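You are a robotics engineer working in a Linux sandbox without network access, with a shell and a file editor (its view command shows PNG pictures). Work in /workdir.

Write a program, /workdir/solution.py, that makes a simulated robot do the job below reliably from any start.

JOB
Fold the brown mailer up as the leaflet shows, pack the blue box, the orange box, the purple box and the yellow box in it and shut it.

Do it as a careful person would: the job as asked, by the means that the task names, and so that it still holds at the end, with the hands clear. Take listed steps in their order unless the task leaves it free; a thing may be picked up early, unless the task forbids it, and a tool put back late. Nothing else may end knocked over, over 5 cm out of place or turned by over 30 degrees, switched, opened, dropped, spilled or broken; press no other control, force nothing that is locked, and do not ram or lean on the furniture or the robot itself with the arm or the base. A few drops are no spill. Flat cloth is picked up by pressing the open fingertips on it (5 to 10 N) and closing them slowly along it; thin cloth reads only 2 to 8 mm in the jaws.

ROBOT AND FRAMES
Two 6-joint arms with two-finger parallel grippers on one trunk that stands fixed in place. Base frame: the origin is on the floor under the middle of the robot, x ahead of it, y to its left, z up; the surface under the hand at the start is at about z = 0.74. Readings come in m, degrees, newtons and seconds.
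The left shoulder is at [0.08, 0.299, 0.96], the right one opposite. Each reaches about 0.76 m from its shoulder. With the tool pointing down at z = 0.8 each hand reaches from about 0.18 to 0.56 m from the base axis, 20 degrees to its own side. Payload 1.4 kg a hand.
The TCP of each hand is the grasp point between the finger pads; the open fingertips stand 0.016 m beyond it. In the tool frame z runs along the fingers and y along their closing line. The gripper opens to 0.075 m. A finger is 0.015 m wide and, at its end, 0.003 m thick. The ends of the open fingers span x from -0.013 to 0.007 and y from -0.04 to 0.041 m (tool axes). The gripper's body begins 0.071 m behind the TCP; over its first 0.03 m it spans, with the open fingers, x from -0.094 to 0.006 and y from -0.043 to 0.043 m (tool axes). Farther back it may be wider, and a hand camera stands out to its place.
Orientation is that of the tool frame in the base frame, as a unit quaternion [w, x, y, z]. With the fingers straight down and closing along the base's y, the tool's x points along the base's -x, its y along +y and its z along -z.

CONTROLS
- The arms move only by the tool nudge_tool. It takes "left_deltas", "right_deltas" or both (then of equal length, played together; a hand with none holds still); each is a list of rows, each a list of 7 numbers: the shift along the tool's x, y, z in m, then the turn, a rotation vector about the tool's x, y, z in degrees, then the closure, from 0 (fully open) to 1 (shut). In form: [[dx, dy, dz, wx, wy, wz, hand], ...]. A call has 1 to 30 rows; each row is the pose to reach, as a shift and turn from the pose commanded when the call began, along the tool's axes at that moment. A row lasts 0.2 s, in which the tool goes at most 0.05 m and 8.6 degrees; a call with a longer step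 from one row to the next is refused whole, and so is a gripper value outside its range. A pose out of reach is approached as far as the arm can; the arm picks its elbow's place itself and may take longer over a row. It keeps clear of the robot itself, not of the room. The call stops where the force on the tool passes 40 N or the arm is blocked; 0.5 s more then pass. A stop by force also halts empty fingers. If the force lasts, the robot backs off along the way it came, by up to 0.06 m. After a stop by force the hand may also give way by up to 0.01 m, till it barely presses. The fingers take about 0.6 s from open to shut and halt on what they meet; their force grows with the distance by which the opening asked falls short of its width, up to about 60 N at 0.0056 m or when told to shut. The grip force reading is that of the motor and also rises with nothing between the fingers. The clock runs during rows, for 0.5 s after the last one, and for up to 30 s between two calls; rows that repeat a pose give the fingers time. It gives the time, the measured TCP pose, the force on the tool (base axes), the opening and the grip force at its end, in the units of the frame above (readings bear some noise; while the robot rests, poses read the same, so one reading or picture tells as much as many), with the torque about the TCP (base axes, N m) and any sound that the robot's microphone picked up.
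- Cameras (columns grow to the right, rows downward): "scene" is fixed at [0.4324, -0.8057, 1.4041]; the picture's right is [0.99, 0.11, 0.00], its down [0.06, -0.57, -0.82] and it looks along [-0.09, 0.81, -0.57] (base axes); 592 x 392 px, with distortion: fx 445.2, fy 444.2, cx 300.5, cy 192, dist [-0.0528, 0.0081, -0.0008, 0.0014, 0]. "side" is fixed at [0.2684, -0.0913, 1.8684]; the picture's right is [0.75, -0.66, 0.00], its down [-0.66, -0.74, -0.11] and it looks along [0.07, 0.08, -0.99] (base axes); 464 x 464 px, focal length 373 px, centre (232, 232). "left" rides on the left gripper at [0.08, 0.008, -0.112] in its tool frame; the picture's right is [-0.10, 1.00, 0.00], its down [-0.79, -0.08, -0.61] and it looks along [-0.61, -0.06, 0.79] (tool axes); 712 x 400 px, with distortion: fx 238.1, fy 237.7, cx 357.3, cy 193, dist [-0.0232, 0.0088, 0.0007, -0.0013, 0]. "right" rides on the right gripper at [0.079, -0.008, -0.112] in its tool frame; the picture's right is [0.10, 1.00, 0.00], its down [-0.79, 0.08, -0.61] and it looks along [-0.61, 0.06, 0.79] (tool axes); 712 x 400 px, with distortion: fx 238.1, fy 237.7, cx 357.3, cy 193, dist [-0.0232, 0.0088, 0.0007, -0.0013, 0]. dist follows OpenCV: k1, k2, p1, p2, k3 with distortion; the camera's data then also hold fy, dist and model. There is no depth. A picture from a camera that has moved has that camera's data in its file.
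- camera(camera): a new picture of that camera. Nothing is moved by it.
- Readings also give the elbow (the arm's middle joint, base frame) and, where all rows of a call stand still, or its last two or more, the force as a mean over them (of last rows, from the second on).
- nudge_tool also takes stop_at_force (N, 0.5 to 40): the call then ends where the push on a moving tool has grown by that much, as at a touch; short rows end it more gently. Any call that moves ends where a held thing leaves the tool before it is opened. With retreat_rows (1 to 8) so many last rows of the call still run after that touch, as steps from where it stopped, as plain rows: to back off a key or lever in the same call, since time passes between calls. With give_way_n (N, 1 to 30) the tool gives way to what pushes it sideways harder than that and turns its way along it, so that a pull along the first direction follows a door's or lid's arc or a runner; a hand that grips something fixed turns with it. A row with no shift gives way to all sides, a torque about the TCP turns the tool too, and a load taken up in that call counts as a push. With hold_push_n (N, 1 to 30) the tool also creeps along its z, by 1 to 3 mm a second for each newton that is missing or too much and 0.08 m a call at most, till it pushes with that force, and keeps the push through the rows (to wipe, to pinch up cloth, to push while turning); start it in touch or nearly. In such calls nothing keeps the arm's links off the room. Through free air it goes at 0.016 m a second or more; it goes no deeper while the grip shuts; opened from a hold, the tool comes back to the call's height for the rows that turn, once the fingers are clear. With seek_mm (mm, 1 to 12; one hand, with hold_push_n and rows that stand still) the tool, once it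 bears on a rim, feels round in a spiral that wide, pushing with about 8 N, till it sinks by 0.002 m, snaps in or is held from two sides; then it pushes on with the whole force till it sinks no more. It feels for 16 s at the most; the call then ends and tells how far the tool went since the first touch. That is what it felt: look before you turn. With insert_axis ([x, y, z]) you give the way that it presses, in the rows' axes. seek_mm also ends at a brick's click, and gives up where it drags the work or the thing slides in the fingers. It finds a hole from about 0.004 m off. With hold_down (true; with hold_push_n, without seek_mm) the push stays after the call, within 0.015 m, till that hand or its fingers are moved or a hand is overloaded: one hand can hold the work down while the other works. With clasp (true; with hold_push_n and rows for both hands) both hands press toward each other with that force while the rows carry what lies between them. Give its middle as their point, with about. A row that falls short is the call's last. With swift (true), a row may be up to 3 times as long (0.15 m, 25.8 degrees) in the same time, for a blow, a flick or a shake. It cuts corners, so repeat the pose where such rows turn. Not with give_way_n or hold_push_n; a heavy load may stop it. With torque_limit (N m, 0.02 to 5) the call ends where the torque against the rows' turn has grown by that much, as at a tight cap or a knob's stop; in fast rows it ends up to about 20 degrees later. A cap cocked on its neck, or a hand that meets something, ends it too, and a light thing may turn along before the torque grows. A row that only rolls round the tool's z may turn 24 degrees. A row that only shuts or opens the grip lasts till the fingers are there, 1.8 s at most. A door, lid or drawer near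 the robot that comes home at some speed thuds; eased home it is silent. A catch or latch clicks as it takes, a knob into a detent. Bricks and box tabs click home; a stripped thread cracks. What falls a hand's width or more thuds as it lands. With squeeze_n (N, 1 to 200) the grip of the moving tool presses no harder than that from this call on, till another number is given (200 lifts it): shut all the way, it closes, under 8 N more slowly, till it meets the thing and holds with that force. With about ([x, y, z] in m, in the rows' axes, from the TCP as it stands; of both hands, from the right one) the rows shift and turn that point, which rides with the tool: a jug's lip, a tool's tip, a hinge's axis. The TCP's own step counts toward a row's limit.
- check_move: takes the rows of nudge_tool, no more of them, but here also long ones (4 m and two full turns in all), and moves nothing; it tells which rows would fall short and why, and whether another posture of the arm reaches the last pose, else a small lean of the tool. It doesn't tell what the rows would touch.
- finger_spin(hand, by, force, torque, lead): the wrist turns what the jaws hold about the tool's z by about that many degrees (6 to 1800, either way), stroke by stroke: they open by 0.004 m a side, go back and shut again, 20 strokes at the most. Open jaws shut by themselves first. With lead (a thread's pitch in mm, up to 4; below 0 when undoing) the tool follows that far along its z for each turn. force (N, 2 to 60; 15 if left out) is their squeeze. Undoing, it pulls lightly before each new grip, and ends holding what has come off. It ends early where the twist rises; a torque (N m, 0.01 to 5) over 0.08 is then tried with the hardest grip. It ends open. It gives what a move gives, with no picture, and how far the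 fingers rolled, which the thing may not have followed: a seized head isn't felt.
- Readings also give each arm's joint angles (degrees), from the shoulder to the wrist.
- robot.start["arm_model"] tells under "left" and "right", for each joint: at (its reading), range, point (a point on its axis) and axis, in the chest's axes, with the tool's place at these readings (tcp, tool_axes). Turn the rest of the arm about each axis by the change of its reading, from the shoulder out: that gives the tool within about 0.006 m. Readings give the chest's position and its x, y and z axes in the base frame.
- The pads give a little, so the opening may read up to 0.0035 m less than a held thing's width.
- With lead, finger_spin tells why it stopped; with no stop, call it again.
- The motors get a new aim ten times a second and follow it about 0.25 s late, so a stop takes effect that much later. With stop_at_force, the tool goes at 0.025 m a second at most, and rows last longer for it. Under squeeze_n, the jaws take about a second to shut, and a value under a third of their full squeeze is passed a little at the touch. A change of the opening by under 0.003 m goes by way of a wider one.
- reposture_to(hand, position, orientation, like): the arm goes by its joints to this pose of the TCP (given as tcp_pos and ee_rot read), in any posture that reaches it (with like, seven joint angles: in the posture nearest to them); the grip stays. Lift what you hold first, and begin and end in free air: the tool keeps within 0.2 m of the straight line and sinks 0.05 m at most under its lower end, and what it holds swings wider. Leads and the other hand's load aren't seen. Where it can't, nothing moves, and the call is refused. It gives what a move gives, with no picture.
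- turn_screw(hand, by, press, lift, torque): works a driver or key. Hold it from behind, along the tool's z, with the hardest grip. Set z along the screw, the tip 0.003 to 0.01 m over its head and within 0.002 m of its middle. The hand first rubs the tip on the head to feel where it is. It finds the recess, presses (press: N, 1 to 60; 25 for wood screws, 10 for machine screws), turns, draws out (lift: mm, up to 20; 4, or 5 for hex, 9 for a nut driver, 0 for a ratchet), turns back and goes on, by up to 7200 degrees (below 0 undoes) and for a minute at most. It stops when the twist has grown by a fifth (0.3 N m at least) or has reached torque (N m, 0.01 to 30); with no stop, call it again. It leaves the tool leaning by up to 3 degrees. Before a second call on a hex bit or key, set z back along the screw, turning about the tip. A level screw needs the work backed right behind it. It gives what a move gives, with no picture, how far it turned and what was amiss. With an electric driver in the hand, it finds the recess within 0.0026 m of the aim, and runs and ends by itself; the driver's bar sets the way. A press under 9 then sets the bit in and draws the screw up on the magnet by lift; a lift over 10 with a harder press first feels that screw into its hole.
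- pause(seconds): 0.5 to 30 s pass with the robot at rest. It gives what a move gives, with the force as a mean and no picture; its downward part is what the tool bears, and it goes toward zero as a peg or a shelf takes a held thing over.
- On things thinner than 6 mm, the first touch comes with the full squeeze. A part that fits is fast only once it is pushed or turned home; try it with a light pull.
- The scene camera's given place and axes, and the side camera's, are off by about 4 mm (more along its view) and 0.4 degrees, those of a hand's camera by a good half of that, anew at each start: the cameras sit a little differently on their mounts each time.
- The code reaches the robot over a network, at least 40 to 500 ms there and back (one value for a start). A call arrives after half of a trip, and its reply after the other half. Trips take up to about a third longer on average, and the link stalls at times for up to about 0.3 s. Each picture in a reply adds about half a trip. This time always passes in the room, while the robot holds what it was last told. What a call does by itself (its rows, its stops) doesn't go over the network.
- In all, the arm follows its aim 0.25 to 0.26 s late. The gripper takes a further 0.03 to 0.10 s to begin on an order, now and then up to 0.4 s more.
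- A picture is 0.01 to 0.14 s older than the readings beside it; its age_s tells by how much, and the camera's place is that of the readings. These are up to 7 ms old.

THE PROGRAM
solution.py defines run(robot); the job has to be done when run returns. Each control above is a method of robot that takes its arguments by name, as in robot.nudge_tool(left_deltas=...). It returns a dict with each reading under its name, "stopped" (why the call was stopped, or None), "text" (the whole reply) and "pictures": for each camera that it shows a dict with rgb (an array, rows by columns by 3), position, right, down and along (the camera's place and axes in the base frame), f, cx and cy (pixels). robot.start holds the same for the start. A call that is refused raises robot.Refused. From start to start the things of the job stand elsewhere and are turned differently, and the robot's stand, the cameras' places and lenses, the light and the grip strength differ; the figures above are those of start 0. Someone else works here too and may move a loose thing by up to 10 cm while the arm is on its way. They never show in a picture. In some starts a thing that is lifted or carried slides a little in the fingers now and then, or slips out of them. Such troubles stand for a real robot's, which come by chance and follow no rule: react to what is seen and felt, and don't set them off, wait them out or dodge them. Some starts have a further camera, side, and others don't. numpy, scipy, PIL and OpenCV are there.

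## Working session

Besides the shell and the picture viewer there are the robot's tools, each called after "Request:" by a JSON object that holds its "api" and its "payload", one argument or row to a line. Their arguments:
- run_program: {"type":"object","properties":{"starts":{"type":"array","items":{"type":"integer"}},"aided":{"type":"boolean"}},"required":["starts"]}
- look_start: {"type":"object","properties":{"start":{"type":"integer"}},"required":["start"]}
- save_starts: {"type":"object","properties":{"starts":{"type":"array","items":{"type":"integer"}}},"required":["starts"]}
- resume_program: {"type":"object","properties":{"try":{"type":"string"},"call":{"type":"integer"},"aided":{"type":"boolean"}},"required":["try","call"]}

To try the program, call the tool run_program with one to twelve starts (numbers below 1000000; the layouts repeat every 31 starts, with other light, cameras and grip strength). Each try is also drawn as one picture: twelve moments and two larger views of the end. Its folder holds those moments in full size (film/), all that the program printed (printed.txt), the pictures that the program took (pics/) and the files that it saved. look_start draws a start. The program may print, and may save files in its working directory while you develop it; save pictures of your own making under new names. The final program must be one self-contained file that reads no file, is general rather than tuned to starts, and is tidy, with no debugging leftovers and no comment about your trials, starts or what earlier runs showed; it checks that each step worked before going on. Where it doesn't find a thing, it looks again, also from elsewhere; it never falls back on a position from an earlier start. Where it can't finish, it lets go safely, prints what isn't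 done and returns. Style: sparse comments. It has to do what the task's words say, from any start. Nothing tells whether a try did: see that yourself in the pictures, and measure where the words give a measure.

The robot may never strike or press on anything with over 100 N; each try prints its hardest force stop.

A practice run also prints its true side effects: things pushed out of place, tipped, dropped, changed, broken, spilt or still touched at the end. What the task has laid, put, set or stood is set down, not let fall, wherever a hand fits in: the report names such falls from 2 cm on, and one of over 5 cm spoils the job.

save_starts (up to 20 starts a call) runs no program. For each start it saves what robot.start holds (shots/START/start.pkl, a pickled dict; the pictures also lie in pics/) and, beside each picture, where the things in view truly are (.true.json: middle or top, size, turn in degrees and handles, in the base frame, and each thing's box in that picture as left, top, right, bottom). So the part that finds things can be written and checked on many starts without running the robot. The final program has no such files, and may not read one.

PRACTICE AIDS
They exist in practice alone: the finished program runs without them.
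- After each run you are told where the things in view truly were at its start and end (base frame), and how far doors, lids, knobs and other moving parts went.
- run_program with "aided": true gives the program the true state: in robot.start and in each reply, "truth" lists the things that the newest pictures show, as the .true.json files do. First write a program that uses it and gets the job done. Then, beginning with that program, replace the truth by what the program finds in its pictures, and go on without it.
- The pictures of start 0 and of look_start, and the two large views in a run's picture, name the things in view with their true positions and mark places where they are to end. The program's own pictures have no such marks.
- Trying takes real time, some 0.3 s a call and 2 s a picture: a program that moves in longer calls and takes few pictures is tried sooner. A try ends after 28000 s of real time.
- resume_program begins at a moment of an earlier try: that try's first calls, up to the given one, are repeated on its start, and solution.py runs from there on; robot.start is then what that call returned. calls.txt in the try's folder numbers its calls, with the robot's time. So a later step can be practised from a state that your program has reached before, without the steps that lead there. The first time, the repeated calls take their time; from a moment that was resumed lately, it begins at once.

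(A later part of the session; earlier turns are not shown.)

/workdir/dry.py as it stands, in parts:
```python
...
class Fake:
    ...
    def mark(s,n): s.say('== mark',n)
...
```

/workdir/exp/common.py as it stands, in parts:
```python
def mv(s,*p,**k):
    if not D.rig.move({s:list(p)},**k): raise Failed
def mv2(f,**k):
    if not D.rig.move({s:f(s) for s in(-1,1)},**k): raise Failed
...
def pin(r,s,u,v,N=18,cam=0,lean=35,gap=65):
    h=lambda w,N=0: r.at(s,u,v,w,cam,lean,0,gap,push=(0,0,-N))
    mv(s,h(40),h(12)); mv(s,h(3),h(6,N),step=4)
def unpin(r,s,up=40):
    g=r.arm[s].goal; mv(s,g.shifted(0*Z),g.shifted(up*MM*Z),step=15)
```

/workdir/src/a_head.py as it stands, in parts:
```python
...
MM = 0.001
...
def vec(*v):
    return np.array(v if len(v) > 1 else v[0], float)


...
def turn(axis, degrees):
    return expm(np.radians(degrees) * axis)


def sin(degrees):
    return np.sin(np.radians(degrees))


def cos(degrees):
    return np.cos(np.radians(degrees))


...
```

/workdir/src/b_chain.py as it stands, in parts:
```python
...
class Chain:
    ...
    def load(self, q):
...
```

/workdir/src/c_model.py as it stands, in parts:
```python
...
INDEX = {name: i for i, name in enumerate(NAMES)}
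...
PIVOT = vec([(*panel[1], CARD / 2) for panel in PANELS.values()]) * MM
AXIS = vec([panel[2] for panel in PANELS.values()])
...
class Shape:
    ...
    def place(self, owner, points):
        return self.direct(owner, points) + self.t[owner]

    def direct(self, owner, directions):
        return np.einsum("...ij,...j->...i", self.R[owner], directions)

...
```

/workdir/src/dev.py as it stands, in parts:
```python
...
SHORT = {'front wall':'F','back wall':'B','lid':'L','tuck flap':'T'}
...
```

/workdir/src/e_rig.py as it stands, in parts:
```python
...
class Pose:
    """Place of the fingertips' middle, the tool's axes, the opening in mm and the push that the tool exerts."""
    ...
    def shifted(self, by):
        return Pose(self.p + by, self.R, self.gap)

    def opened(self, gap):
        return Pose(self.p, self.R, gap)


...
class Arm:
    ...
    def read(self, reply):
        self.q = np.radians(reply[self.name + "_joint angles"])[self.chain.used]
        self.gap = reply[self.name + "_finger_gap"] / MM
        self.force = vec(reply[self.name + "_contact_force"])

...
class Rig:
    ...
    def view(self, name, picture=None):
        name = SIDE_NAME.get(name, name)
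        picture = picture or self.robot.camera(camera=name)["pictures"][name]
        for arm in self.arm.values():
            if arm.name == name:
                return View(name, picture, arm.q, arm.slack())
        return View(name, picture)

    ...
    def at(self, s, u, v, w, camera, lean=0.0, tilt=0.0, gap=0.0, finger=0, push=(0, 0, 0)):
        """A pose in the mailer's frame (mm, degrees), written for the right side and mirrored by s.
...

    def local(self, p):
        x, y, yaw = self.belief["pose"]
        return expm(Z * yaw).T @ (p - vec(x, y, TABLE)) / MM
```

```bash
cd /workdir; cat src/dev.py exp/common.py exp/e14.py exp/e10.py build.py dry.py; cat lg fm
```

```text
import pickle, time, base64, traceback, zlib
np.set_printoptions(precision=1, suppress=True, linewidth=220)
SHORT = {'front wall':'F','back wall':'B','lid':'L','tuck flap':'T'}
for _s in ('left','right'):
    for _a,_b in (('front ear','fe'),('back ear','be'),('outer wall','o'),('wall top','t'),('inner wall','i'),('lid wing','w')): SHORT[_s+' '+_a]=_s[0]+_b
KNOWN=('time_s','tcp_pos','ee_rot','contact_force','wrist_torque','finger_gap','finger_force','joint angles','elbow','chest','joints allow')
FING={}
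class Dev:
    def __init__(s, robot):
        s.r=robot; s.start=robot.start; s.Refused=robot.Refused; s.n=0; s.log=[]; s.marks={}; s.rig=None; s.out=open('dev.txt','w'); s.truth=robot.start.get('truth',[]); s.views=[]; s.t0=time.time(); s.T={}; s.m0=99; s.keep=s.out
        s.take(robot.start)
    def take(s,r):
        s.truth=r.get('truth',[])
        for t in s.truth: s.T[t['name']]=t
    def say(s,*a): print(' '.join(map(str,a)).replace('-0 ','0 ').replace('-0)','0)'),file=s.out,flush=True)
    def tr(s):
        o=' '.join('%s%.0f'%(SHORT[t['name'][13:]],t['now']) for t in sorted(s.truth,key=lambda t:t['name']) if 'now' in t and abs(t['now'])>.5)
        for t in s.truth:
            if t['name']=='brown mailer' and s.rig is not None:
                m=np.r_[s.rig.local(vec(t['centre'])),wrap(t['yaw']-np.degrees(s.rig.belief['pose'][2]))]
                if abs(m-getattr(s,'m0',99)).max()>1.6 or t.get('tilt'): s.m0=m; o='M(%.0f %.0f %.0f y%.0f)%s '%(*m,' tilt%s'%t['tilt'] if t.get('tilt') else '')+o
        return o
    def __getattr__(s,name):
        f=getattr(s.r,name)
        def call(**kw):
            r=f(**kw); s.n+=1; s.take(r)
            s.log.append((s.n,name,kw,{k:v for k,v in r.items() if k!='pictures'},{k:(a.sent,a.aim) for k,a in s.rig.arm.items()},s.rig.belief.x.copy()))
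            if name=='nudge_tool':
                o='%d'%s.n
                for k,a in s.rig.arm.items():
                    a.read(r)
                    if a.name+'_deltas' in kw:
                        P=a.pose(); k2=FING.get(k,0)*-k; g=s.rig.local(a.goal.p+k2*a.goal.R[:,1]*a.goal.gap/2*MM); p=s.rig.local(P.p+k2*P.R[:,1]*P.gap/2*MM); F=s.rig.local(a.force*MM)-s.rig.local(0*X)
                        o+=' %s(%.0f %.0f %.1f)e(%.0f %.0f %.0f)F(%.0f %.0f %.0f)g%.0f'%(a.name[0].upper(),*p,*(p-g),*F,a.gap)
                o+=''.join(' MISS%.0f'%(a.miss*1000) for a in s.rig.arm.values() if a.name+'_deltas' in kw and a.miss>.002)
                ex=[l for l in r['text'].split('\n') if not any(k in l.split(':')[0] for k in KNOWN+('mean force',))]
                s.say(o,s.tr(),*ex)
            return r
        return call
    def mark(s,name):
        s.marks[name]=(s.n,dump(s.rig)); s.say('== mark',name,s.n,'real %.0f'%(time.time()-s.t0))
def plain(o):
    if isinstance(o,(Belief,Chain,Arm,Pose)): return ('@'+type(o).__name__,plain({k:v for k,v in o.__dict__.items() if not(isinstance(o,Arm) and k in('belief','chain'))}))
    if isinstance(o,dict): return {k:plain(v) for k,v in o.items()}
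    return o
def unplain(o):
    if isinstance(o,tuple) and o and isinstance(o[0],str) and o[0][0]=='@':
        c=globals()[o[0][1:]]; x=c.__new__(c); x.__dict__.update(unplain(o[1])); return x
    if isinstance(o,dict): return {k:unplain(v) for k,v in o.items()}
    return o
def dump(rig): return zlib.compress(pickle.dumps(plain({k:v for k,v in rig.__dict__.items() if k not in('robot','heard')})))
def restore(cls,blob,robot):
    rig=cls.__new__(cls); rig.__dict__.update(unplain(pickle.loads(zlib.decompress(blob)))); rig.robot=robot; rig.heard=''
    for a in rig.arm.values(): a.belief=rig.belief; a.chain=rig.belief.chains[a.name]
    return rig
def est(B): return ' '.join('%s%.0f(%.0f)'%(n if isinstance(n,str) else 'lr'[n[1]>0]+''.join(w[0] for w in n[0].split()),B.angle(n),B.spread(n)) for n in NAMES if abs(B.angle(n))>1)
_view=Rig.view
def view(self,name,picture=None):
    v=_view(self,name,picture); d=dict(v.__dict__); d['rgb']=cv2.imencode('.png',v.rgb.astype(np.uint8))[1]
    D.views.append((D.n,d,dump(self),D.truth)); D.say('   pic#%d'%(len(D.views)-1),v.name,D.tr()); return v
Rig.view=view
_at=Rig.at
def at(self,s,u,v,w,camera,lean=0,tilt=0,gap=0,finger=0,push=(0,0,0)):
    FING[s]=finger; return _at(self,s,u,v,w,camera,lean,tilt,gap,finger,push)
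Rig.at=at
def dev_run(robot,cls,body,state=None):
    global D
    D=Dev(robot)
    if state: D.n,blob=pickle.loads(base64.b64decode(state)); D.rig=restore(cls,blob,D)
    else: D.rig=cls(D)
    try: body(D.rig)
    except Exception as e: D.say('EXC',repr(e),[(f.name,f.lineno) for f in traceback.extract_tb(e.__traceback__)][1:])
    D.mark('end'); pickle.dump((D.log,D.marks,D.views),open('log.pkl','wb'))
def mv(s,*p,**k):
    if not D.rig.move({s:list(p)},**k): raise Failed
def mv2(f,**k):
    if not D.rig.move({s:f(s) for s in(-1,1)},**k): raise Failed
def calib(r):
    if D.n: return
    B=r.belief
    V=[r.view(n,p) for n,p in r.robot.start['pictures'].items()]
    B.x[:3]=locate_blank([v for v in V if v.name in r.fixed])[0]
    for v in V: B.absorb(v)
    for a in [(130,-20,120,-80,0,10),(110,20,70,0,25),(110,30,80,45,18,-18),(90,0,50,-80,10,42),(130,20,60,-45,30)]:
        r.move({s:[r.at(s,*a)] for s in(-1,1)}); D.say(r.look(-1),r.look(1))
    D.say([np.degrees(B[h,'zero']) for h in HANDS],[B[h,'mount']*1000 for h in HANDS])
    D.mark('calib')
def now(n): return D.T['brown mailer '+n]['now'] if D.T else 0
def mute(): D.keep=D.out; D.out=open('full.txt','a')
def loud(*a): print(*a,file=getattr(D,'keep',None),flush=True)
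def pin(r,s,u,v,N=18,cam=0,lean=35,gap=65):
    h=lambda w,N=0: r.at(s,u,v,w,cam,lean,0,gap,push=(0,0,-N))
    mv(s,h(40),h(12)); mv(s,h(3),h(6,N),step=4)
def unpin(r,s,up=40):
    g=r.arm[s].goal; mv(s,g.shifted(0*Z),g.shifted(up*MM*Z),step=15)
def inner(r,s):
    mv(s,r.at(s,230,0,70,-90,10,10,40))
    pin(r,-s,-60,0)
    f=lambda u,w,H=0,F=0,t=8: r.at(s,u,0,w,-90,10,t,50,1,push=(-H,0,F))
    mv(s,f(226,20)); r.look(s)
    mv(s,f(226,6),f(226,-1),f(226,1,0,-3),f(218,1,5,-3),f(218,1,4,0),step=4)
    mv(s,f(214,28,4.5,.5),step=7)
    mv(s,f(211,30,9,-2,15),step=7)
    mv(s,f(195,44,7,-1,25),step=7)
    mv(s,f(168,45,4,0,25),f(150,38,3,-1,25),step=7)
    mv(s,f(170,45),f(200,45),f(225,45),f(225,75),step=12)
def body(r):
    mv(1,r.at(1,80,0,60,0,30,0,65))
    inner(r,-1); unpin(r,1,70); mv(1,r.at(1,150,0,80,-45,20,0,50)); mv(-1,r.at(-1,100,0,80,0,30,0,50))
    inner(r,1); D.mark('inners')
def body(r):
    B=r.belief
    h=lambda w,N=0,u=40: r.at(1,u,-10,w,0,35,0,75,push=(0,0,-N))
    mv(1,h(30),h(10)); mv(1,h(3),h(6,22),step=3)
    f=lambda u,a,dw=0,N=0,F=0: r.at(-1,u,56.5+180*cos(a),3+180*sin(a)+dw,-90,np.interp(a,[20,90],[35,5]),np.interp(a,[3,40],[20,45]),75,1,push=(-N,-F*sin(a),F*cos(a)))
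    mv(-1,f(97,0,25)); r.look(-1); r.view('scene')
    mv(-1,f(97,0,6),f(97,0,-1),f(97,0,0,0,-4),f(87,0,0,6,-4),f(87,0,0,4.5,0),step=4)
    for a in (4,8,12,16,20,30,45,60,75,90): mv(-1,f(87,a,0,4.5,.8),step=8)
    r.view('scene'); D.mark('up')
    for k in range(2): r.robot.pause(seconds=10); D.say(D.tr())
    mv(-1,f(87,75,0,4.5),f(87,60,0,4.5),f(87,50,0,4.5),f(110,50),step=8,wait=5)
    mv(1,h(6),h(25),h(25,0,195),h(10,0,195),step=15); mv(1,h(3,0,195),h(6,15,195),step=3)
    def g(a,u=60):
        R=np.interp(a,[115,165],[185,110]); return r.at(-1,u,56.5+R*cos(a),1.5+R*sin(a),-90,np.interp(a,[20,90],[30,0]),45)
    mv(-1,g(12,110),g(12))
    mv(-1,*[g(a) for a in range(20,131,10)],step=15)
    for a in (145,160,172): mv(-1,g(a),step=10)
    r.view('scene')
    mv(-1,*[g(a) for a in range(160,49,-10)],g(50,130),step=15,wait=5)
    r.view('scene'); D.mark('back')
import sys,glob,pickle,base64
exp=sys.argv[1]
src=''.join(open(f).read() for f in sorted(glob.glob('src/?_*.py')))
if exp=='final':
    open('solution.py','w').write(src.rstrip()+'\n');sys.exit()
state=None
if len(sys.argv)>2:
    d=glob.glob('runs/'+sys.argv[2]+'*')[0];m=pickle.load(open(d+'/log.pkl','rb'))[1][sys.argv[3]];state=base64.b64encode(pickle.dumps(m)).decode();print(d,'call',m[0])
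src+=open('src/dev.py').read()+open('exp/common.py').read()+open(f'exp/{exp}.py').read()+f'\ndef run(robot):\n    dev_run(robot,globals().get("Job",Rig),body,{state!r})\n'
compile(src,'solution.py','exec');open('solution.py','w').write(src)
"""dry.py exp [x y yaw] : kinematic dry run of exp body"""
from lib import *
from scipy.spatial import cKDTree
import io
def cyl(a,b,r,n=10,d=.012):
    a,b=vec(a),vec(b);z=unit(b-a);x=unit(np.cross(z,[.3,.5,.81]));y=np.cross(z,x);t=np.linspace(0,2*np.pi,n,endpoint=False)
    ring=np.outer(np.cos(t),x)+np.outer(np.sin(t),y)
    return np.vstack([a+(b-a)*k+r*ring for k in np.linspace(0,1,int(np.linalg.norm(b-a)/d)+2)]+[a+.5*r*ring,b+.5*r*ring])
def hand_pts(gap,s):
    F=[]
    for d in np.arange(0,78,4.):
        lo=-8-.66*d; th=3+.25*d
        for x in np.linspace(lo,7,int((7-lo)/5)+1):
            for k in(-1,1): F+=[(x,k*gap/2,-d),(x,k*(gap/2+th),-d)]
    Bd=[(x,y,z) for x in np.linspace(-94,6,11) for y in np.linspace(-43,43,9) for z in(-87,-101)]
    o=np.vstack([vec(Bd)*MM,cyl((-.044,0,-.1),(-.044,0,-.21),.03),cyl((-.02,0,-.128),(.088,-s*.008,-.128),.013,6,.008)])
    return vec(F)*MM,o
def arm_pts(ch,q,gap,s):
    p,R,ax,pt=ch.fk(q);F,H=hand_pts(gap,s)
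    A=np.vstack([cyl(pt[4]+.01*ax[4],pt[4]-.06*ax[4],.031),cyl(pt[3]-.035*ax[3],pt[3]+.035*ax[3],.033),cyl(pt[3],pt[4]-.03*ax[4],.03),cyl(pt[2],pt[3],.033),cyl(pt[2]-.04*ax[2],pt[2]+.04*ax[2],.04)])
    return F@R.T+p,H@R.T+p,A,cyl(pt[1],pt[2],.035)
def boxd(P,lo,hi): return np.linalg.norm(np.maximum(0,np.maximum(vec(lo)-P,P-vec(hi))),axis=1).min()
class Fake:
    Refused=RuntimeError
    def __init__(s,n=16):
        s.start=pickle.load(open(f'shots/{n}/start.pkl','rb')); s.rep=dict(s.start); s.n=0; s.T={}; s.frames=[]; s.quiet=False; s.out=s.keep=None
    def say(s,*a):
        if not s.quiet: print(*a)
    def mark(s,n): s.say('== mark',n)
    def tr(s): return ''
    def pause(s,**k): return s.rep
    def nudge_tool(s,**kw):
        s.n+=1; r=s.rig; bad=[]; arms={}
        for k,a in r.arm.items():
            rows=kw.get(a.name+'_deltas')
            if rows:
                d=np.diff(np.vstack([np.zeros(7),rows]),axis=0)
                Rs=[np.eye(3)]+[expm(np.radians(w[3:6])) for w in rows]
                if np.linalg.norm(d[:,:3],axis=1).max()>.05 or max(np.linalg.norm(logm(u.T@v)) for u,v in zip(Rs,Rs[1:]))>.15: bad.append('LONGROW')
                m=max(a.trace,key=lambda t:t[1])
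                if m[1]>.001: bad.append('%s MISS %.0f q%s'%(a.name,m[1]*1000,np.degrees(m[0]).round()))
                lim=min(min((t[0]-a.chain.low).min(),(a.chain.high-t[0]).min()) for t in a.trace)
                if lim<.06 and m[1]<=.001: bad.append('%s LIMIT'%a.name)
                arms[k]=a.trace; a.trace=[]
                s.rep[a.name+'_joint angles']=np.insert(np.degrees(a.aim),2,0); s.rep[a.name+'_finger_gap']=a.goal.gap*MM
        n=max(map(len,arms.values())); da=dc=dt=9
        for i in sorted(set(list(range(0,n,3))+[n-1])):
            P={k:arm_pts(a.chain,*( (arms[k][i][0],arms[k][i][2]) if k in arms else (a.sent,a.goal.gap)),k) for k,a in r.arm.items()}
            da=min(da,cKDTree(np.vstack(P[1])).query(np.vstack(P[-1]),distance_upper_bound=.06)[0].min())
            for k in arms:
                dc=min(dc,boxd(np.vstack(P[k][:3]),(-.08,-.44,.80),(.168,.44,.85))); dt=min(dt,np.vstack(P[k][1:3])[:,2].min()-TABLE)
        if da<.035: bad.append('arms %.0f'%(da*1000))
        if dc<.035: bad.append('chest %.0f'%(dc*1000))
        if dt<.015: bad.append('table %.0f'%(dt*1000))
        s.frames.append((P,r.belief.x.copy()))
        if bad:
            fr=[f for f in traceback.extract_stack() if f.name not in('move','mv','mv2','nudge_tool','go','both')][-1]
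            s.warn=getattr(s,'warn',0)+1
            if s.warn<15: print(s.n,'%s:%d'%(fr.name,fr.lineno),*bad)
        s.rep.update(text='',stopped=None); return s.rep
def _rows(self,poses,f=Arm.rows):
    self.trace=[];sv=self.solve
    def solve(pose,seed):
        q,m=sv(pose,seed); self.trace.append((q+self.chain.yielding(q,pose.push),m,pose.gap)); return q,m
    self.solve=solve; o=f(self,poses); del self.solve; return o
Arm.rows=_rows
def draw(r,calls,out='v/a.png'):
    from mont import mont
    ims=[]
    for c in calls:
        P,x=r.robot.frames[c-1]; r.belief.x=x; sh=r.belief.shape()
        L=lambda p:(p-vec(*x[:2],TABLE))@expm(Z*x[2])/MM
        for i,j,oy in((0,1,270),(0,2,370),(1,2,370)):
            im=np.full((400,500,3),255,np.uint8); px=lambda p:np.round(L(p)[:,[i,j]]*[1,-1]+[250,oy]).astype(np.int32)
            for k,col in((-1,(200,100,0)),(1,(0,0,200))):
                for u,v in px(np.vstack(P[k])): cv2.circle(im,(int(u),int(v)),1,col,-1)
            for n,o in enumerate(OUTLINE): cv2.polylines(im,[px(sh.place(n,np.c_[o,0*o[:,0]+1.5]*MM))],True,(0,120,0),1,cv2.LINE_AA)
            cv2.putText(im,str(c),(3,14),0,.5,(0,0,0)); ims.append(im)
    mont(ims,3,.8,out)
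def make(x=.38,y=0,yaw=-90):
    global D
    D=Fake(); r=D.rig=globals().get('Job',Rig)(D); r.belief.x[:3]=(x,y,np.radians(yaw))
    r.look=lambda *a,**k:200; r.view=lambda *a:None
    for s,a in r.arm.items():
        a.q=a.solve(r.at(s,170,0,100,-45,20),a.q)[0]; D.rep[a.name+'_joint angles']=np.insert(np.degrees(a.q),2,0); a.adopt()
    return r
if __name__=='__main__':
    for f in('common',sys.argv[1]): exec(compile(open(f'exp/{f}.py').read(),f,'exec'))
    calib=loud=lambda *a:0
    r=make(*map(float,sys.argv[2:5])); body(r); print(D.n,'calls')
    if sys.argv[5:]: draw(r,list(map(int,sys.argv[5:])))
#!/bin/bash
d=$(ls -d runs/${1}* | tail -1); cut -c1-${2:-190} $d/dev.txt
#!/bin/bash
d=$(ls -d runs/${1}* | tail -1); python3 -c "
import cv2;im=cv2.imread('$d/film.png');cv2.imwrite('v/a.png',im[${2:-0}:${3:-600}])"
```

```bash
cd /workdir; cat lib.py mont.py sh.py; ls runs; ls runs/024_start16 runs/024_start16/*/ | head -60; cat shots/0/*scene*.true.json | head -c 5000; ls shots/0 shots/0/pics
```

```text
import pickle,glob,zlib,time,sys
for _f in sorted(glob.glob('/workdir/src/?_*.py')): exec(compile(open(_f).read(),_f,'exec'))
exec(open('/workdir/src/dev.py').read())
def load(k):
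    d=sorted(glob.glob('/workdir/runs/'+k+'*'))[-1]; return pickle.load(open(d+'/log.pkl','rb'))
def getview(V):
    n,d,blob,tr=V; v=View.__new__(View); v.__dict__.update(d); v.rgb=cv2.imdecode(d['rgb'],1).astype(np.float32); return v,restore(globals().get('Job',Rig),blob,None),tr
import sys,cv2,numpy as np
def mont(files,cols,scale=1,out='v/m.png'):
    ims=[cv2.imread(f) if isinstance(f,str) else f for f in files]
    ims=[cv2.resize(i,None,fx=scale,fy=scale,interpolation=cv2.INTER_AREA if scale<1 else cv2.INTER_CUBIC) for i in ims]
    h=max(i.shape[0] for i in ims);w=max(i.shape[1] for i in ims)
    rows=(len(ims)+cols-1)//cols
    M=np.zeros((rows*h,cols*w,3),np.uint8)
    for k,i in enumerate(ims):
        M[k//cols*h:k//cols*h+i.shape[0],k%cols*w:k%cols*w+i.shape[1]]=i
        if isinstance(files[k],str): cv2.putText(M,files[k][-32:],(k%cols*w+3,k//cols*h+12),0,0.4,(0,255,255),1)
    cv2.imwrite(out,M)
if __name__=='__main__':
    mont(sys.argv[4:],int(sys.argv[1]),float(sys.argv[2]),sys.argv[3])
import sys,glob,pickle,cv2,numpy as np
from mont import mont
d=sorted(glob.glob('runs/'+sys.argv[1].replace('.','')+'*'))[-1];V=pickle.load(open(d+'/log.pkl','rb'))[2];ims=[]
for k in sys.argv[4:]:
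    n,v,_,_=V[int(k)];im=cv2.imdecode(v['rgb'],1)[...,::-1].copy()
    if v['name'] in('scene','side'):
        import zlib;x=pickle.loads(zlib.decompress(V[int(k)][2]))['belief'][1]['x'];c=(np.r_[x[:2],.8]-v['told_at'])@v['told_R'];u=c[:2]/c[2]*v['focal']+v['centre'];z=c[2]/v['focal'][0]/.0009
        im=cv2.warpAffine(im,np.array([[z,0,280-z*u[0]],[0,z,200-z*u[1]]]),(560,400),flags=cv2.INTER_CUBIC)
    else: im=im[:,76:636].copy()
    cv2.putText(im,'#%s call %d'%(k,n),(3,14),0,.5,(0,255,255),1);ims.append(im)
mont(ims,int(sys.argv[2]),float(sys.argv[3]),'v/a.png')
003_start0
004_start1
004_start16
004_start25
005_start25
006_start16
007_start16
008_start16
009_start16
010_start16
011_start16
012_start16
013_start16
014_start16
015_start16
016_start16
017_start16
018_start16
019_start16
020_start16
021_start23
022_start23
023_start23
024_start16
runs/024_start16:
calls.txt
dev.txt
film
film.png
log.pkl
pics
printed.txt
solution.py

runs/024_start16/film/:
00_41s.png
01_47s.png
02_56s.png
03_61s.png
04_67s.png
05_73s.png
06_79s.png
07_86s.png
08_91s.png
09_96s.png
10_102s.png
11_102s.png

runs/024_start16/pics/:
037_left.json
037_left.png
044_left.json
044_left.png
064_right.json
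064_right.png
shots/0:
pics
start.pkl

shots/0/pics:
000_left.json
000_left.png
000_left.true.json
000_right.json
000_right.png
000_right.true.json
000_scene.json
000_scene.png
000_scene.true.json
000_side.json
000_side.png
000_side.true.jsoncat: 'shots/0/*scene*.true.json': No such file or directory
```

View /workdir/start0/pics/000_scene.png

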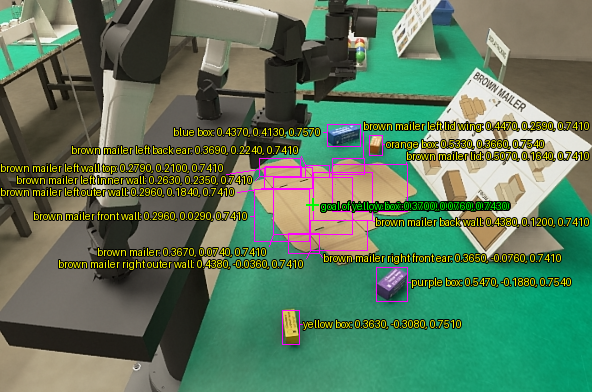

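```bash
cd /workdir; python3 -c "
import json
t=json.load(open('shots/0/pics/000_scene.true.json'))
for x in (t if isinstance(t,list) else t.get('things',t)): print(x)
" | cut -c1-330; cat runs/024_start16/printed.txt | head -30; python3 mont.py 2 1.0 v/a.png runs/024_start16/film/10_102s.png runs/024_start16/film/11_102s.png
```

```text
{'name': 'brown mailer', 'centre': [0.367, 0.074, 0.741], 'size': [0.206, 0.113, 0.003], 'yaw': -57.0, 'tilt': 0, 'foot_top_z': [0.74, 0.743], 'box': [273, 177, 352, 234]}
{'name': 'blue box', 'centre': [0.437, 0.413, 0.757], 'size': [0.096, 0.035, 0.035], 'yaw': -144.0, 'tilt': 0, 'foot_top_z': [0.74, 0.775], 'box': [327, 124, 360, 146]}
{'name': 'brown mailer inside', 'top': [0.37, 0.076, 0.743], 'size': [0.162, 0.086], 'yaw': -57.0}
{'name': 'orange box', 'centre': [0.533, 0.366, 0.754], 'size': [0.062, 0.028, 0.028], 'yaw': -100.0, 'tilt': 0, 'foot_top_z': [0.74, 0.768], 'box': [369, 135, 382, 155]}
{'name': 'purple box', 'centre': [0.547, -0.188, 0.754], 'size': [0.062, 0.028, 0.028], 'yaw': 52.0, 'tilt': 0, 'foot_top_z': [0.74, 0.768], 'box': [376, 267, 407, 301]}
{'name': 'yellow box', 'centre': [0.363, -0.308, 0.751], 'size': [0.058, 0.022, 0.022], 'yaw': 104.0, 'tilt': 0, 'foot_top_z': [0.74, 0.762], 'box': [282, 310, 299, 344]}
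{'name': 'brown mailer left back ear', 'centre': [0.369, 0.224, 0.741], 'handles': [[0.355, 0.238, 0.741]], 'moves': 'turns', 'axis': [0.84, 0.54, 0.0], 'pivot': [0.384, 0.204, 0.741], 'now': 0.0, 'shut_open': [90.0, 0.0], 'box': [305, 165, 329, 177]}
{'name': 'brown mailer front wall', 'centre': [0.296, 0.029, 0.741], 'moves': 'turns', 'axis': [-0.54, 0.84, 0.0], 'pivot': [0.319, 0.043, 0.741], 'now': 0.0, 'shut_open': [90.0, 0.0], 'box': [254, 189, 309, 241]}
{'name': 'brown mailer left lid wing', 'centre': [0.447, 0.259, 0.741], 'handles': [[0.447, 0.281, 0.741]], 'moves': 'turns', 'axis': [0.84, 0.54, 0.0], 'pivot': [0.455, 0.241, 0.741], 'now': 0.0, 'shut_open': [90.0, 0.0], 'box': [332, 158, 364, 174]}
{'name': 'brown mailer right front ear', 'centre': [0.365, -0.076, 0.741], 'handles': [[0.379, -0.09, 0.741]], 'moves': 'turns', 'axis': [-0.84, -0.54, 0.0], 'pivot': [0.35, -0.056, 0.741], 'now': -0.0, 'shut_open': [90.0, 0.0], 'box': [288, 233, 319, 253]}
{'name': 'brown mailer left wall top', 'centre': [0.279, 0.21, 0.741], 'moves': 'turns', 'axis': [0.84, 0.54, 0.0], 'pivot': [0.281, 0.207, 0.741], 'now': 0.0, 'shut_open': [90.0, 0.0], 'box': [265, 166, 301, 176]}
{'name': 'brown mailer left inner wall', 'centre': [0.263, 0.235, 0.741], 'handles': [[0.252, 0.252, 0.741]], 'moves': 'turns', 'axis': [0.84, 0.54, 0.0], 'pivot': [0.277, 0.213, 0.741], 'now': 0.0, 'shut_open': [90.0, 0.0], 'box': [259, 158, 300, 176]}
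{'name': 'brown mailer left outer wall', 'centre': [0.296, 0.184, 0.741], 'moves': 'turns', 'axis': [0.84, 0.54, 0.0], 'pivot': [0.311, 0.161, 0.741], 'now': -0.0, 'shut_open': [90.0, 0.0], 'box': [264, 167, 312, 188]}
{'name': 'brown mailer right outer wall', 'centre': [0.438, -0.036, 0.741], 'moves': 'turns', 'axis': [-0.84, -0.54, 0.0], 'pivot': [0.423, -0.013, 0.741], 'now': -0.0, 'shut_open': [90.0, 0.0], 'box': [310, 220, 367, 250]}
{'name': 'brown mailer back wall', 'centre': [0.438, 0.12, 0.741], 'moves': 'turns', 'axis': [0.54, -0.84, 0.0], 'pivot': [0.414, 0.105, 0.741], 'now': -0.0, 'shut_open': [90.0, 0.0], 'box': [313, 172, 372, 220]}
{'name': 'brown mailer lid', 'centre': [0.507, 0.164, 0.741], 'moves': 'turns', 'axis': [0.54, -0.84, 0.0], 'pivot': [0.461, 0.134, 0.741], 'now': -0.0, 'shut_open': [90.0, 0.0], 'box': [332, 164, 407, 211]}
```

View /workdir/v/a.png

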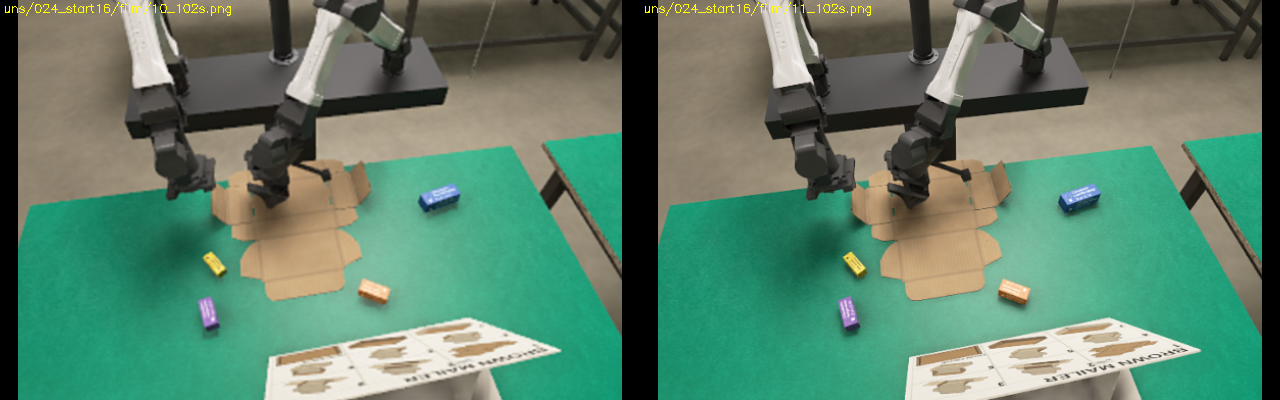

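```bash
cd /workdir; python3 - <<'E'
s=open('src/e_rig.py').read()
s=s.replace('''    def opened(self, gap):''','''    def turned(self, point, axis, degrees):
        R = turn(axis, degrees)
        return Pose(point + R @ (self.p - point), R @ self.R, self.gap)

    def opened(self, gap):''')
s=s.replace('''    def local(self, p):''','''    def crease(self, name):
        shape, i = self.belief.shape(), INDEX[name]
        return shape.place(i, PIVOT[i]), shape.direct(i, AXIS[i])

    def local(self, p):''')
open('src/e_rig.py','w').write(s)
E
cat > exp/e15.py <<'E'
def body(r):
    unpin(r,-1,80)
    g=lambda s,w,lean,gap,u=168,v=0: r.at(s,u,v,w,-90,lean,0,gap)
    mv2(lambda s:[g(s,75,35,70,175,-25)])
    mv2(lambda s:[g(s,20,35,70,172,10)],step=15)
    mv2(lambda s:[g(s,20,35,25,167,10),g(s,20,35,0,165,10)],wait=3)
    G={s:r.arm[s].goal for s in(-1,1)}
    p,a=r.crease('back')
    for t in (30,55): mv2(lambda s:[G[s].turned(p,a,-t)])
    r.view('scene')
    mv2(lambda s:[G[s].turned(p,a,-25),G[s].shifted(10*MM*Z),G[s].shifted(vec(.04,0,.01)),G[s].shifted(vec(.04,0,0))])
    r.belief.x[0]+=.04
    mv2(lambda s:[g(s,20,35,30,172,10),g(s,20,-5,30,172,-5),g(s,20,-5,0,165,-5)],wait=3)
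    D.mark('regrip')
    G={s:r.arm[s].goal for s in(-1,1)}
    p,a=r.crease('front')
    for t in (30,60): mv2(lambda s:[G[s].turned(p,a,-t)])
    r.view('scene')
    mv2(lambda s:[G[s].turned(p,a,-30),G[s]])
    mv2(lambda s:[g(s,20,-5,70,172,-5),g(s,80,0,70,175)])
    r.view('scene'); D.mark('rocked')
E
python3 dry.py e15 .387 -.039 -90; python3 build.py e15 024 inners
```

```text
6 body:9 left MISS 3 q[20. 70. 41. 86. 83. 19.] right LIMIT
== mark regrip
== mark rocked
12 calls
runs/024_start16 call 54
```

Request:
{"api": "resume_program", "payload": {
  "try": "024_start16",
  "call": 54,
  "aided": true
}}

```text
start 16: the program ran to its end; ended at 135 s after 15 calls; force stops 0; side effects: none; picture: runs/025_start16/film.png
truly, at the start (base frame, m): brown mailer middle [0.4, -0.049, 0.741], turned -89.0 degrees; blue box middle [0.457, 0.328, 0.757], turned 102.0 degrees; brown mailer inside top [0.404, -0.049, 0.743], turned -89.0 degrees; orange box middle [0.673, 0.11, 0.754], turned -122.0 degrees; purple box middle [0.667, -0.241, 0.754], turned -167.0 degrees; yellow box middle [0.552, -0.227, 0.751], turned 33.0 degrees; brown mailer right front ear middle [0.32, -0.175, 0.741], turned to -0.0 degrees (shut 90.0, open 0.0); brown mailer right outer wall middle [0.402, -0.18, 0.741], turned to 0.0 degrees (shut 90.0, open 0.0); brown mailer right wall top middle [0.403, -0.211, 0.741], turned to 0.0 degrees (shut 90.0, open 0.0); brown mailer front wall middle [0.316, -0.05, 0.741], turned to -0.0 degrees (shut 90.0, open 0.0); brown mailer right inner wall middle [0.403, -0.241, 0.741], turned to 0.0 degrees (shut 90.0, open 0.0); brown mailer right back ear middle [0.485, -0.172, 0.741], turned to 0.0 degrees (shut 90.0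, open 0.0); brown mailer back wall middle [0.484, -0.047, 0.741], turned to -0.0 degrees (shut 90.0, open 0.0); brown mailer left front ear middle [0.315, 0.074, 0.741], turned to -0.0 degrees (shut 90.0, open 0.0); brown mailer left outer wall middle [0.398, 0.082, 0.741], turned to -0.0 degrees (shut 90.0, open 0.0); brown mailer right lid wing middle [0.57, -0.158, 0.741], turned to 0.0 degrees (shut 90.0, open 0.0)
truly, at the end (base frame, m): brown mailer middle [0.435, -0.036, 0.741], turned -89.0 degrees; blue box middle [0.457, 0.328, 0.757], turned 102.0 degrees; brown mailer inside top [0.439, -0.035, 0.743], turned -89.0 degrees; orange box middle [0.673, 0.11, 0.754], turned -122.0 degrees; purple box middle [0.667, -0.241, 0.754], turned -167.0 degrees; yellow box middle [0.552, -0.227, 0.751], turned 33.0 degrees; brown mailer left inner wall middle [0.43, 0.143, 0.767], turned to 50.6 degrees (shut 90.0, open 0.0); brown mailer right inner wall middle [0.439, -0.213, 0.766], turned to 58.0 degrees (shut 90.0, open 0.0); brown mailer left wall top middle [0.431, 0.126, 0.743], turned to 8.1 degrees (shut 90.0, open 0.0); brown mailer right wall top middle [0.439, -0.197, 0.742], turned to 4.4 degrees (shut 90.0, open 0.0); brown mailer left outer wall middle [0.432, 0.095, 0.742], turned to 0.8 degrees (shut 90.0, open 0.0); brown mailer right outer wall middle [0.438, -0.167, 0.742], turned to 0.1 degrees (shut 90.0, open 0.0); brown mailer right front ear middle [0.357, -0.162, 0.751], turned to 0.2 degrees (shut 90.0, open 0.0); brown mailer left front ear middle [0.351, 0.087, 0.751], turned to 0.1 degrees (shut 90.0, open 0.0); brown mailer left back ear middle [0.513, 0.091, 0.749], turned to 0.1 degrees (shut 90.0, open 0.0); brown mailer right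 back ear middle [0.52, -0.158, 0.749], turned to -0.0 degrees (shut 90.0, open 0.0)
truly, parts that move: brown mailer right front ear turns from 90 (shut) to 0 (open) degrees: -0 at the start, -0 to 0.3 on the way, 0.2 at the end; brown mailer right outer wall turns from 90 (shut) to 0 (open) degrees: 0 at the start, -11.5 to 7.5 on the way, 0.1 at the end; brown mailer right wall top turns from 90 (shut) to 0 (open) degrees: 0 at the start, 0 to 16.4 on the way, 4.4 at the end; brown mailer front wall turns from 90 (shut) to 0 (open) degrees: -0 at the start, -0 to 0.6 on the way, 0.5 at the end; brown mailer right inner wall turns from 90 (shut) to 0 (open) degrees: 0 at the start, 0 to 114.4 on the way, 58 at the end; brown mailer right back ear turns from 90 (shut) to 0 (open) degrees: 0 at the start, 0 to 0.3 on the way, -0 at the end; brown mailer back wall turns from 90 (shut) to 0 (open) degrees: -0 at the start, -0 to -0 on the way, 0 at the end; brown mailer left front ear turns from 90 (shut) to 0 (open) degrees: -0 at the start, -0 to 0.1 on the way, 0.1 at the end
```

```bash
cd /workdir; ./lg 0 230; ./fm 0
```

```text
55 L(60 -1 82.8)e(0 -1 -3)F(1 0 -2)g65 M(-3 -3 2 y1) lo1 ri58 ro1 rt5
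56 L(-177 -26 75.0)e(-2 -1 0)F(3 2 0)g70 R(174 -26 74.1)e(-1 -1 -1)F(0 3 -1)g70 li50 lo1 lt8 ri58 ro1 rt5
57 L(-173 9 19.9)e(-1 -1 0)F(-1 -4 2)g70 R(173 9 18.8)e(1 -1 -1)F(1 -1 2)g70 li50 lo1 lt8 ri58 ro1 rt5
58 L(-167 12 20.9)e(-2 2 1)F(-2 -2 1)g2 R(167 12 20.1)e(2 2 0)F(3 -2 1)g2 li77 lo1 lt12 ri81 ro1 rt8
59 L(-167 27 43.7)e(-2 2 3)F(-3 -5 1)g2 R(167 27 42.4)e(2 1 2)F(2 -4 1)g2 M(-2 6 37 y1) tilt29 li81 lo-3 lt12 ri85 ro-2 rt8
60 L(-165 43 54.0)e(0 -2 4)F(1 -1 0)g2 R(169 53 56.2)e(4 8 6)F(1 -6 1)g2 MISS3 M(-1 22 54 y2) tilt53 li81 lo-4 lt12 ri78 ro5 rt8
   pic#0 scene M(-1 22 54 y2) tilt53 li81 lo-4 lt12 ri78 ro5 rt8
62 L(-167 46 20.2)e(-2 -4 0)F(-1 -2 3)g2 R(168 45 18.7)e(3 -5 -1)F(-1 -2 3)g2 M(-2 32 2 y1) tilt1 li80 lt10 ri84 rt5
63 L(-165 -7 30.9)e(0 -2 11)F(-3 -1 3)g2 R(167 -2 29.8)e(2 3 10)F(3 -5 4)g2 M(-3 3 5 y1) tilt3 li80 lt10 ri87 rt3
== mark regrip 63 real 42
64 L(-166 -24 44.8)e(-1 -3 2)F(1 3 2)g2 R(167 -18 46.2)e(2 3 3)F(-1 3 1)g2 M(-3 -6 38 y1) tilt27 li88 lo-10 lt12 ri95 ro-12 rt7
65 L(-167 -46 56.6)e(-2 0 1)F(-1 1 5)g2 R(167 -42 59.4)e(2 4 4)F(1 2 2)g2 M(-3 -25 59 y1) tilt57 li85 lo-7 lt12 ri93 ro-10 rt7
   pic#1 scene M(-3 -25 59 y1) tilt58 li85 lo-7 lt12 ri92 ro-10 rt7
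67 L(-166 -3 29.8)e(-1 2 10)F(-3 -7 4)g2 R(167 2 28.9)e(2 7 9)F(0 -1 3)g2 M(-3 8 3 y1) tilt2 li81 lt9 ri86 rt4
68 L(-176 -2 76.7)e(-1 -2 -3)F(2 5 0)g70 R(176 -3 76.0)e(1 -3 -4)F(0 2 -1)g70 M(-2 8 1 y1) li51 lo1 lt8 ri58 rt4
   pic#2 scene li51 lo1 lt8 ri58 rt4
== mark rocked 69 real 63
== mark end 69 real 63
```

View /workdir/v/a.png

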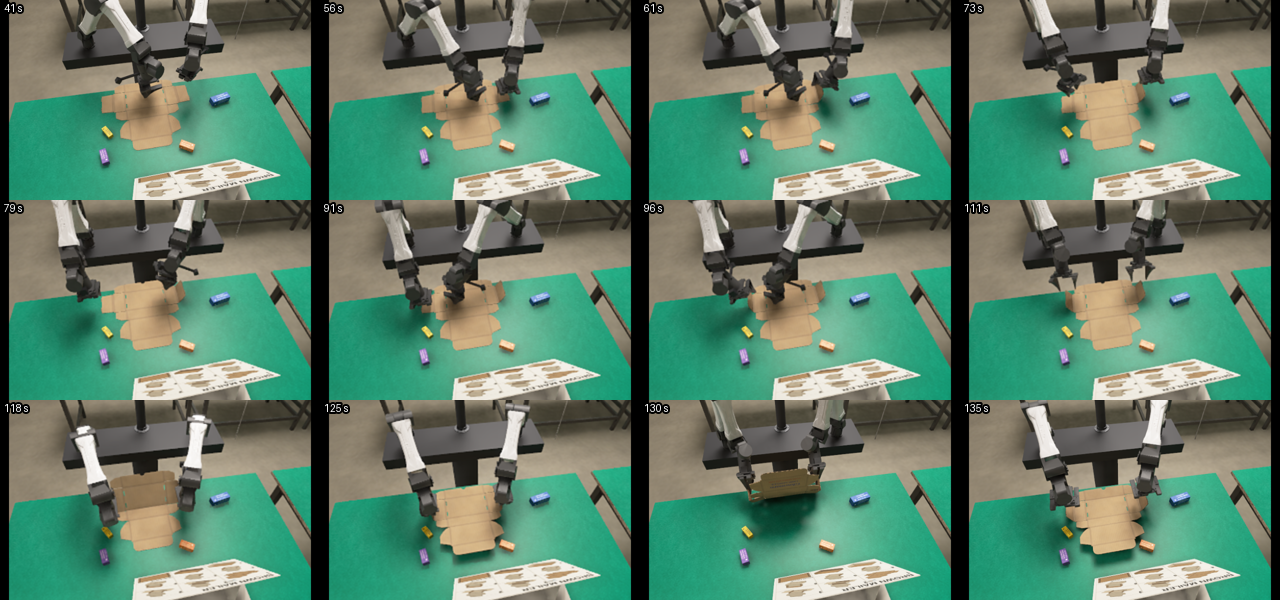

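```bash
cd /workdir; python3 - <<'E'
s=open('src/dev.py').read()
s=s.replace('''        for t in s.truth: s.T[t['name']]=t
''','''        for t in s.truth: s.T[t['name']]=t
        s.A={SHORT[t['name'][13:]]:t['now'] for t in s.truth if 'now' in t}
        M=s.T.get('brown mailer')
        if M and M['tilt']<4:
            ev=turn(Z,M['yaw'])[:,1]
            for t in s.truth:
                k=SHORT.get(t['name'][13:],'')
                if k[1:] in('fe','be','w'):
                    a=vec(t['axis'])*(1 if k[0]=='l' else -1); g=np.degrees(np.arctan2(a[2],a@ev))
                    s.A.setdefault({'fe':'F','be':'B','w':'BL'}[k[1:]],((-g if k[1]=='f' else g)+60)%360-60)
''')
s=s.replace('''o=' '.join('%s%.0f'%(SHORT[t['name'][13:]],t['now']) for t in sorted(s.truth,key=lambda t:t['name']) if 'now' in t and abs(t['now'])>.5)''','''ch={k:v for k,v in sorted(s.A.items()) if abs(v-s.A0.get(k,0))>1.5}; s.A0.update(ch); o=' '.join('%s%.0f'%kv for kv in ch.items())''')
s=s.replace("s.m0=99;","s.m0=99; s.A0={};")
open('src/dev.py','w').write(s)
E
cat > exp/e16.py <<'E'
def front(r):
    pin(r,1,45,35,20,-90,10,75)
    def f(a,N=0):
        R=np.interp(a,[3,10,80],[75,58,42]); return r.at(-1,28,-56.5-R*cos(a),1.5+R*sin(a),-90,30,35,push=(0,N*sin(a),N*min(0,cos(a))))
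    mv(-1,r.at(-1,60,-130,60,-90,30,35),f(4))
    for a in (10,30,60,90,120,150,168): mv(-1,f(a-5,5),f(a,5),step=8)
    mv(-1,*[f(a) for a in range(150,29,-20)],r.at(-1,28,-110,80,-90,30,35),step=15)
    unpin(r,1,80); D.mark('front')
def back(r):
    g=lambda w,gap,u=168,v=0,t=0: r.at(1,u,v,w,-90,10,t,gap)
    mv(1,g(75,70,175)); mv(1,g(20,70,172),g(20,0,172,t=20),wait=3)
    def f(a,u=40):
        R=np.interp(a,[20,115,165],[195,150,85]); return r.at(-1,u,56.5+R*cos(a),1.5+R*sin(a),-90,np.interp(a,[20,90],[35,0]),np.interp(a,[10,40],[55,45]))
    mv(-1,r.at(-1,130,100,100,-90,20,45),r.at(-1,130,250,100,-90,35,45),f(7,120),f(7,70))
    mv(-1,f(20,65),f(30,65),f(45,65),step=15)
    for a in (60,90,120,145,160,168): mv(-1,f(a-10,65),f(a,65),step=15)
    r.view('scene')
    mv(-1,*[f(a,65) for a in range(160,59,-10)],f(60,130),step=15,wait=5)
    r.view('scene'); D.mark('back')
def body(r):
    r.belief.x[0]+=.011
    front(r); back(r)
E
python3 dry.py e16 .427 -.039 -90; python3 build.py e16 025 rocked
```

```text
3 front:5 chest 0
4 front:6 chest 0
5 front:6 chest 19
11 front:7 arms 28 chest 20
== mark front
== mark back
24 calls
runs/025_start16 call 69
```

```bash
cd /workdir; sed -i 's/1.5+R\*sin(a),-90,30,35,push/1.5+R*sin(a),0,35,np.interp(a,[30,120],[-25,0]),push/; s/r.at(-1,60,-130,60,-90,30,35)/r.at(-1,60,-130,60,0,35,-25)/; s/r.at(-1,28,-110,80,-90,30,35)/r.at(-1,60,-110,80,0,35,-25)/' exp/e16.py; python3 dry.py e16 .427 -.039 -90; python3 build.py e16 025 rocked
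```

```text
7 front:6 arms 29
8 front:6 arms 18
9 front:6 arms 20
10 front:6 arms 22
11 front:7 arms 21
== mark front
== mark back
24 calls
runs/025_start16 call 69
```

Request:
{"api": "resume_program", "payload": {
  "try": "025_start16",
  "call": 69,
  "aided": true
}}

```text
start 16: the program ran to its end; ended at 152 s after 8 calls; force stops 0; side effects: sm box is still touched; sm box front is still touched; picture: runs/026_start16/film.png
truly, at the start (base frame, m): brown mailer middle [0.4, -0.049, 0.741], turned -89.0 degrees; blue box middle [0.457, 0.328, 0.757], turned 102.0 degrees; brown mailer inside top [0.404, -0.049, 0.743], turned -89.0 degrees; orange box middle [0.673, 0.11, 0.754], turned -122.0 degrees; purple box middle [0.667, -0.241, 0.754], turned -167.0 degrees; yellow box middle [0.552, -0.227, 0.751], turned 33.0 degrees; brown mailer right front ear middle [0.32, -0.175, 0.741], turned to -0.0 degrees (shut 90.0, open 0.0); brown mailer right outer wall middle [0.402, -0.18, 0.741], turned to 0.0 degrees (shut 90.0, open 0.0); brown mailer right wall top middle [0.403, -0.211, 0.741], turned to 0.0 degrees (shut 90.0, open 0.0); brown mailer front wall middle [0.316, -0.05, 0.741], turned to -0.0 degrees (shut 90.0, open 0.0); brown mailer right inner wall middle [0.403, -0.241, 0.741], turned to 0.0 degrees (shut 90.0, open 0.0); brown mailer right back ear middle [0.485, -0.172, 0.741], turned to 0.0 degrees (shut 90.0, open 0.0); brown mailer back wall middle [0.484, -0.047, 0.741], turned to -0.0 degrees (shut 90.0, open 0.0); brown mailer left front ear middle [0.315, 0.074, 0.741], turned to -0.0 degrees (shut 90.0, open 0.0); brown mailer left outer wall middle [0.398, 0.082, 0.741], turned to -0.0 degrees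 (shut 90.0, open 0.0); brown mailer right lid wing middle [0.57, -0.158, 0.741], turned to 0.0 degrees (shut 90.0, open 0.0)
truly, at the end (base frame, m): brown mailer middle [0.433, -0.035, 0.741], turned -89.0 degrees; blue box middle [0.457, 0.328, 0.757], turned 102.0 degrees; brown mailer inside top [0.437, -0.035, 0.743], turned -89.0 degrees; orange box middle [0.673, 0.11, 0.754], turned -122.0 degrees; purple box middle [0.667, -0.241, 0.754], turned -167.0 degrees; yellow box middle [0.552, -0.227, 0.751], turned 33.0 degrees; brown mailer front wall middle [0.379, -0.036, 0.769], turned to 95.6 degrees (shut 90.0, open 0.0); brown mailer back wall middle [0.516, -0.033, 0.749], turned to 15.9 degrees (shut 90.0, open 0.0); brown mailer left front ear middle [0.376, 0.089, 0.768], turned to 0.1 degrees (shut 90.0, open 0.0); brown mailer right outer wall middle [0.435, -0.166, 0.742], turned to 0.2 degrees (shut 90.0, open 0.0); brown mailer right back ear middle [0.517, -0.158, 0.749], turned to -0.0 degrees (shut 90.0, open 0.0); brown mailer right front ear middle [0.382, -0.161, 0.768], turned to 0.2 degrees (shut 90.0, open 0.0); brown mailer right wall top middle [0.436, -0.197, 0.742], turned to 3.9 degrees (shut 90.0, open 0.0); brown mailer left outer wall middle [0.43, 0.096, 0.742], turned to 0.2 degrees (shut 90.0, open 0.0); brown mailer lid middle [0.595, -0.031, 0.772], turned to 0.1 degrees (shut 90.0, open 0.0); brown mailer right inner wall middle [0.436, -0.213, 0.766], turned to 58.0 degrees (shut 90.0, open 0.0)
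truly, parts that move: brown mailer right front ear turns from 90 (shut) to 0 (open) degrees: -0 at the start, -0 to 0.3 on the way, 0.2 at the end; brown mailer right outer wall turns from 90 (shut) to 0 (open) degrees: 0 at the start, -11.1 to 5.3 on the way, 0.2 at the end; brown mailer right wall top turns from 90 (shut) to 0 (open) degrees: 0 at the start, 0 to 8.4 on the way, 3.9 at the end; brown mailer front wall turns from 90 (shut) to 0 (open) degrees: -0 at the start, -0 to 95.6 on the way, 95.6 at the end; brown mailer right inner wall turns from 90 (shut) to 0 (open) degrees: 0 at the start, 0 to 94.1 on the way, 58 at the end; brown mailer right back ear turns from 90 (shut) to 0 (open) degrees: 0 at the start, 0 to 0.3 on the way, -0 at the end; brown mailer back wall turns from 90 (shut) to 0 (open) degrees: -0 at the start, -0 to 15.9 on the way, 15.9 at the end; brown mailer left front ear turns from 90 (shut) to 0 (open) degrees: -0 at the start, -0 to 0.1 on the way, 0.1 at the end
```

```bash
cd /workdir; ./lg 0 230; ./fm 0 200
```

```text
70 R(43 37 13.3)e(-2 2 1)F(-2 3 0)g73 M(-4 -5 1 y1) B16 F20 li51 lt8 rt4
71 R(44 34 2.0)e(-1 -1 -4)F(-2 4 18)g73 
72 L(-30 -130 5.8)e(-2 -1 -1)F(-2 -2 2)g0 BL16 ri58
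73 L(-28 -110 12.6)e(0 4 1)F(0 0 -1)g0 
74 L(-29 -105 23.9)e(-1 -3 -4)F(-1 -5 -3)g0 F32
75 L(-30 -98 34.5)e(-2 -18 -7)F(-3 -11 2)g0 F47
76 L(-30 -57 49.1)e(-2 0 6)F(-2 -8 2)g0 F95
77 L(-31 -55 52.6)e(-3 -20 15)F(-3 -7 2)g0  left hand out of reach, approached as far as the arm can: row 1 (row 1: the arm would meet the other arm; short by 0.006 m and 2.0 degrees)
EXC Failed() [('body', 708), ('front', 692), ('mv', 666)]
== mark end 77 real 17
```

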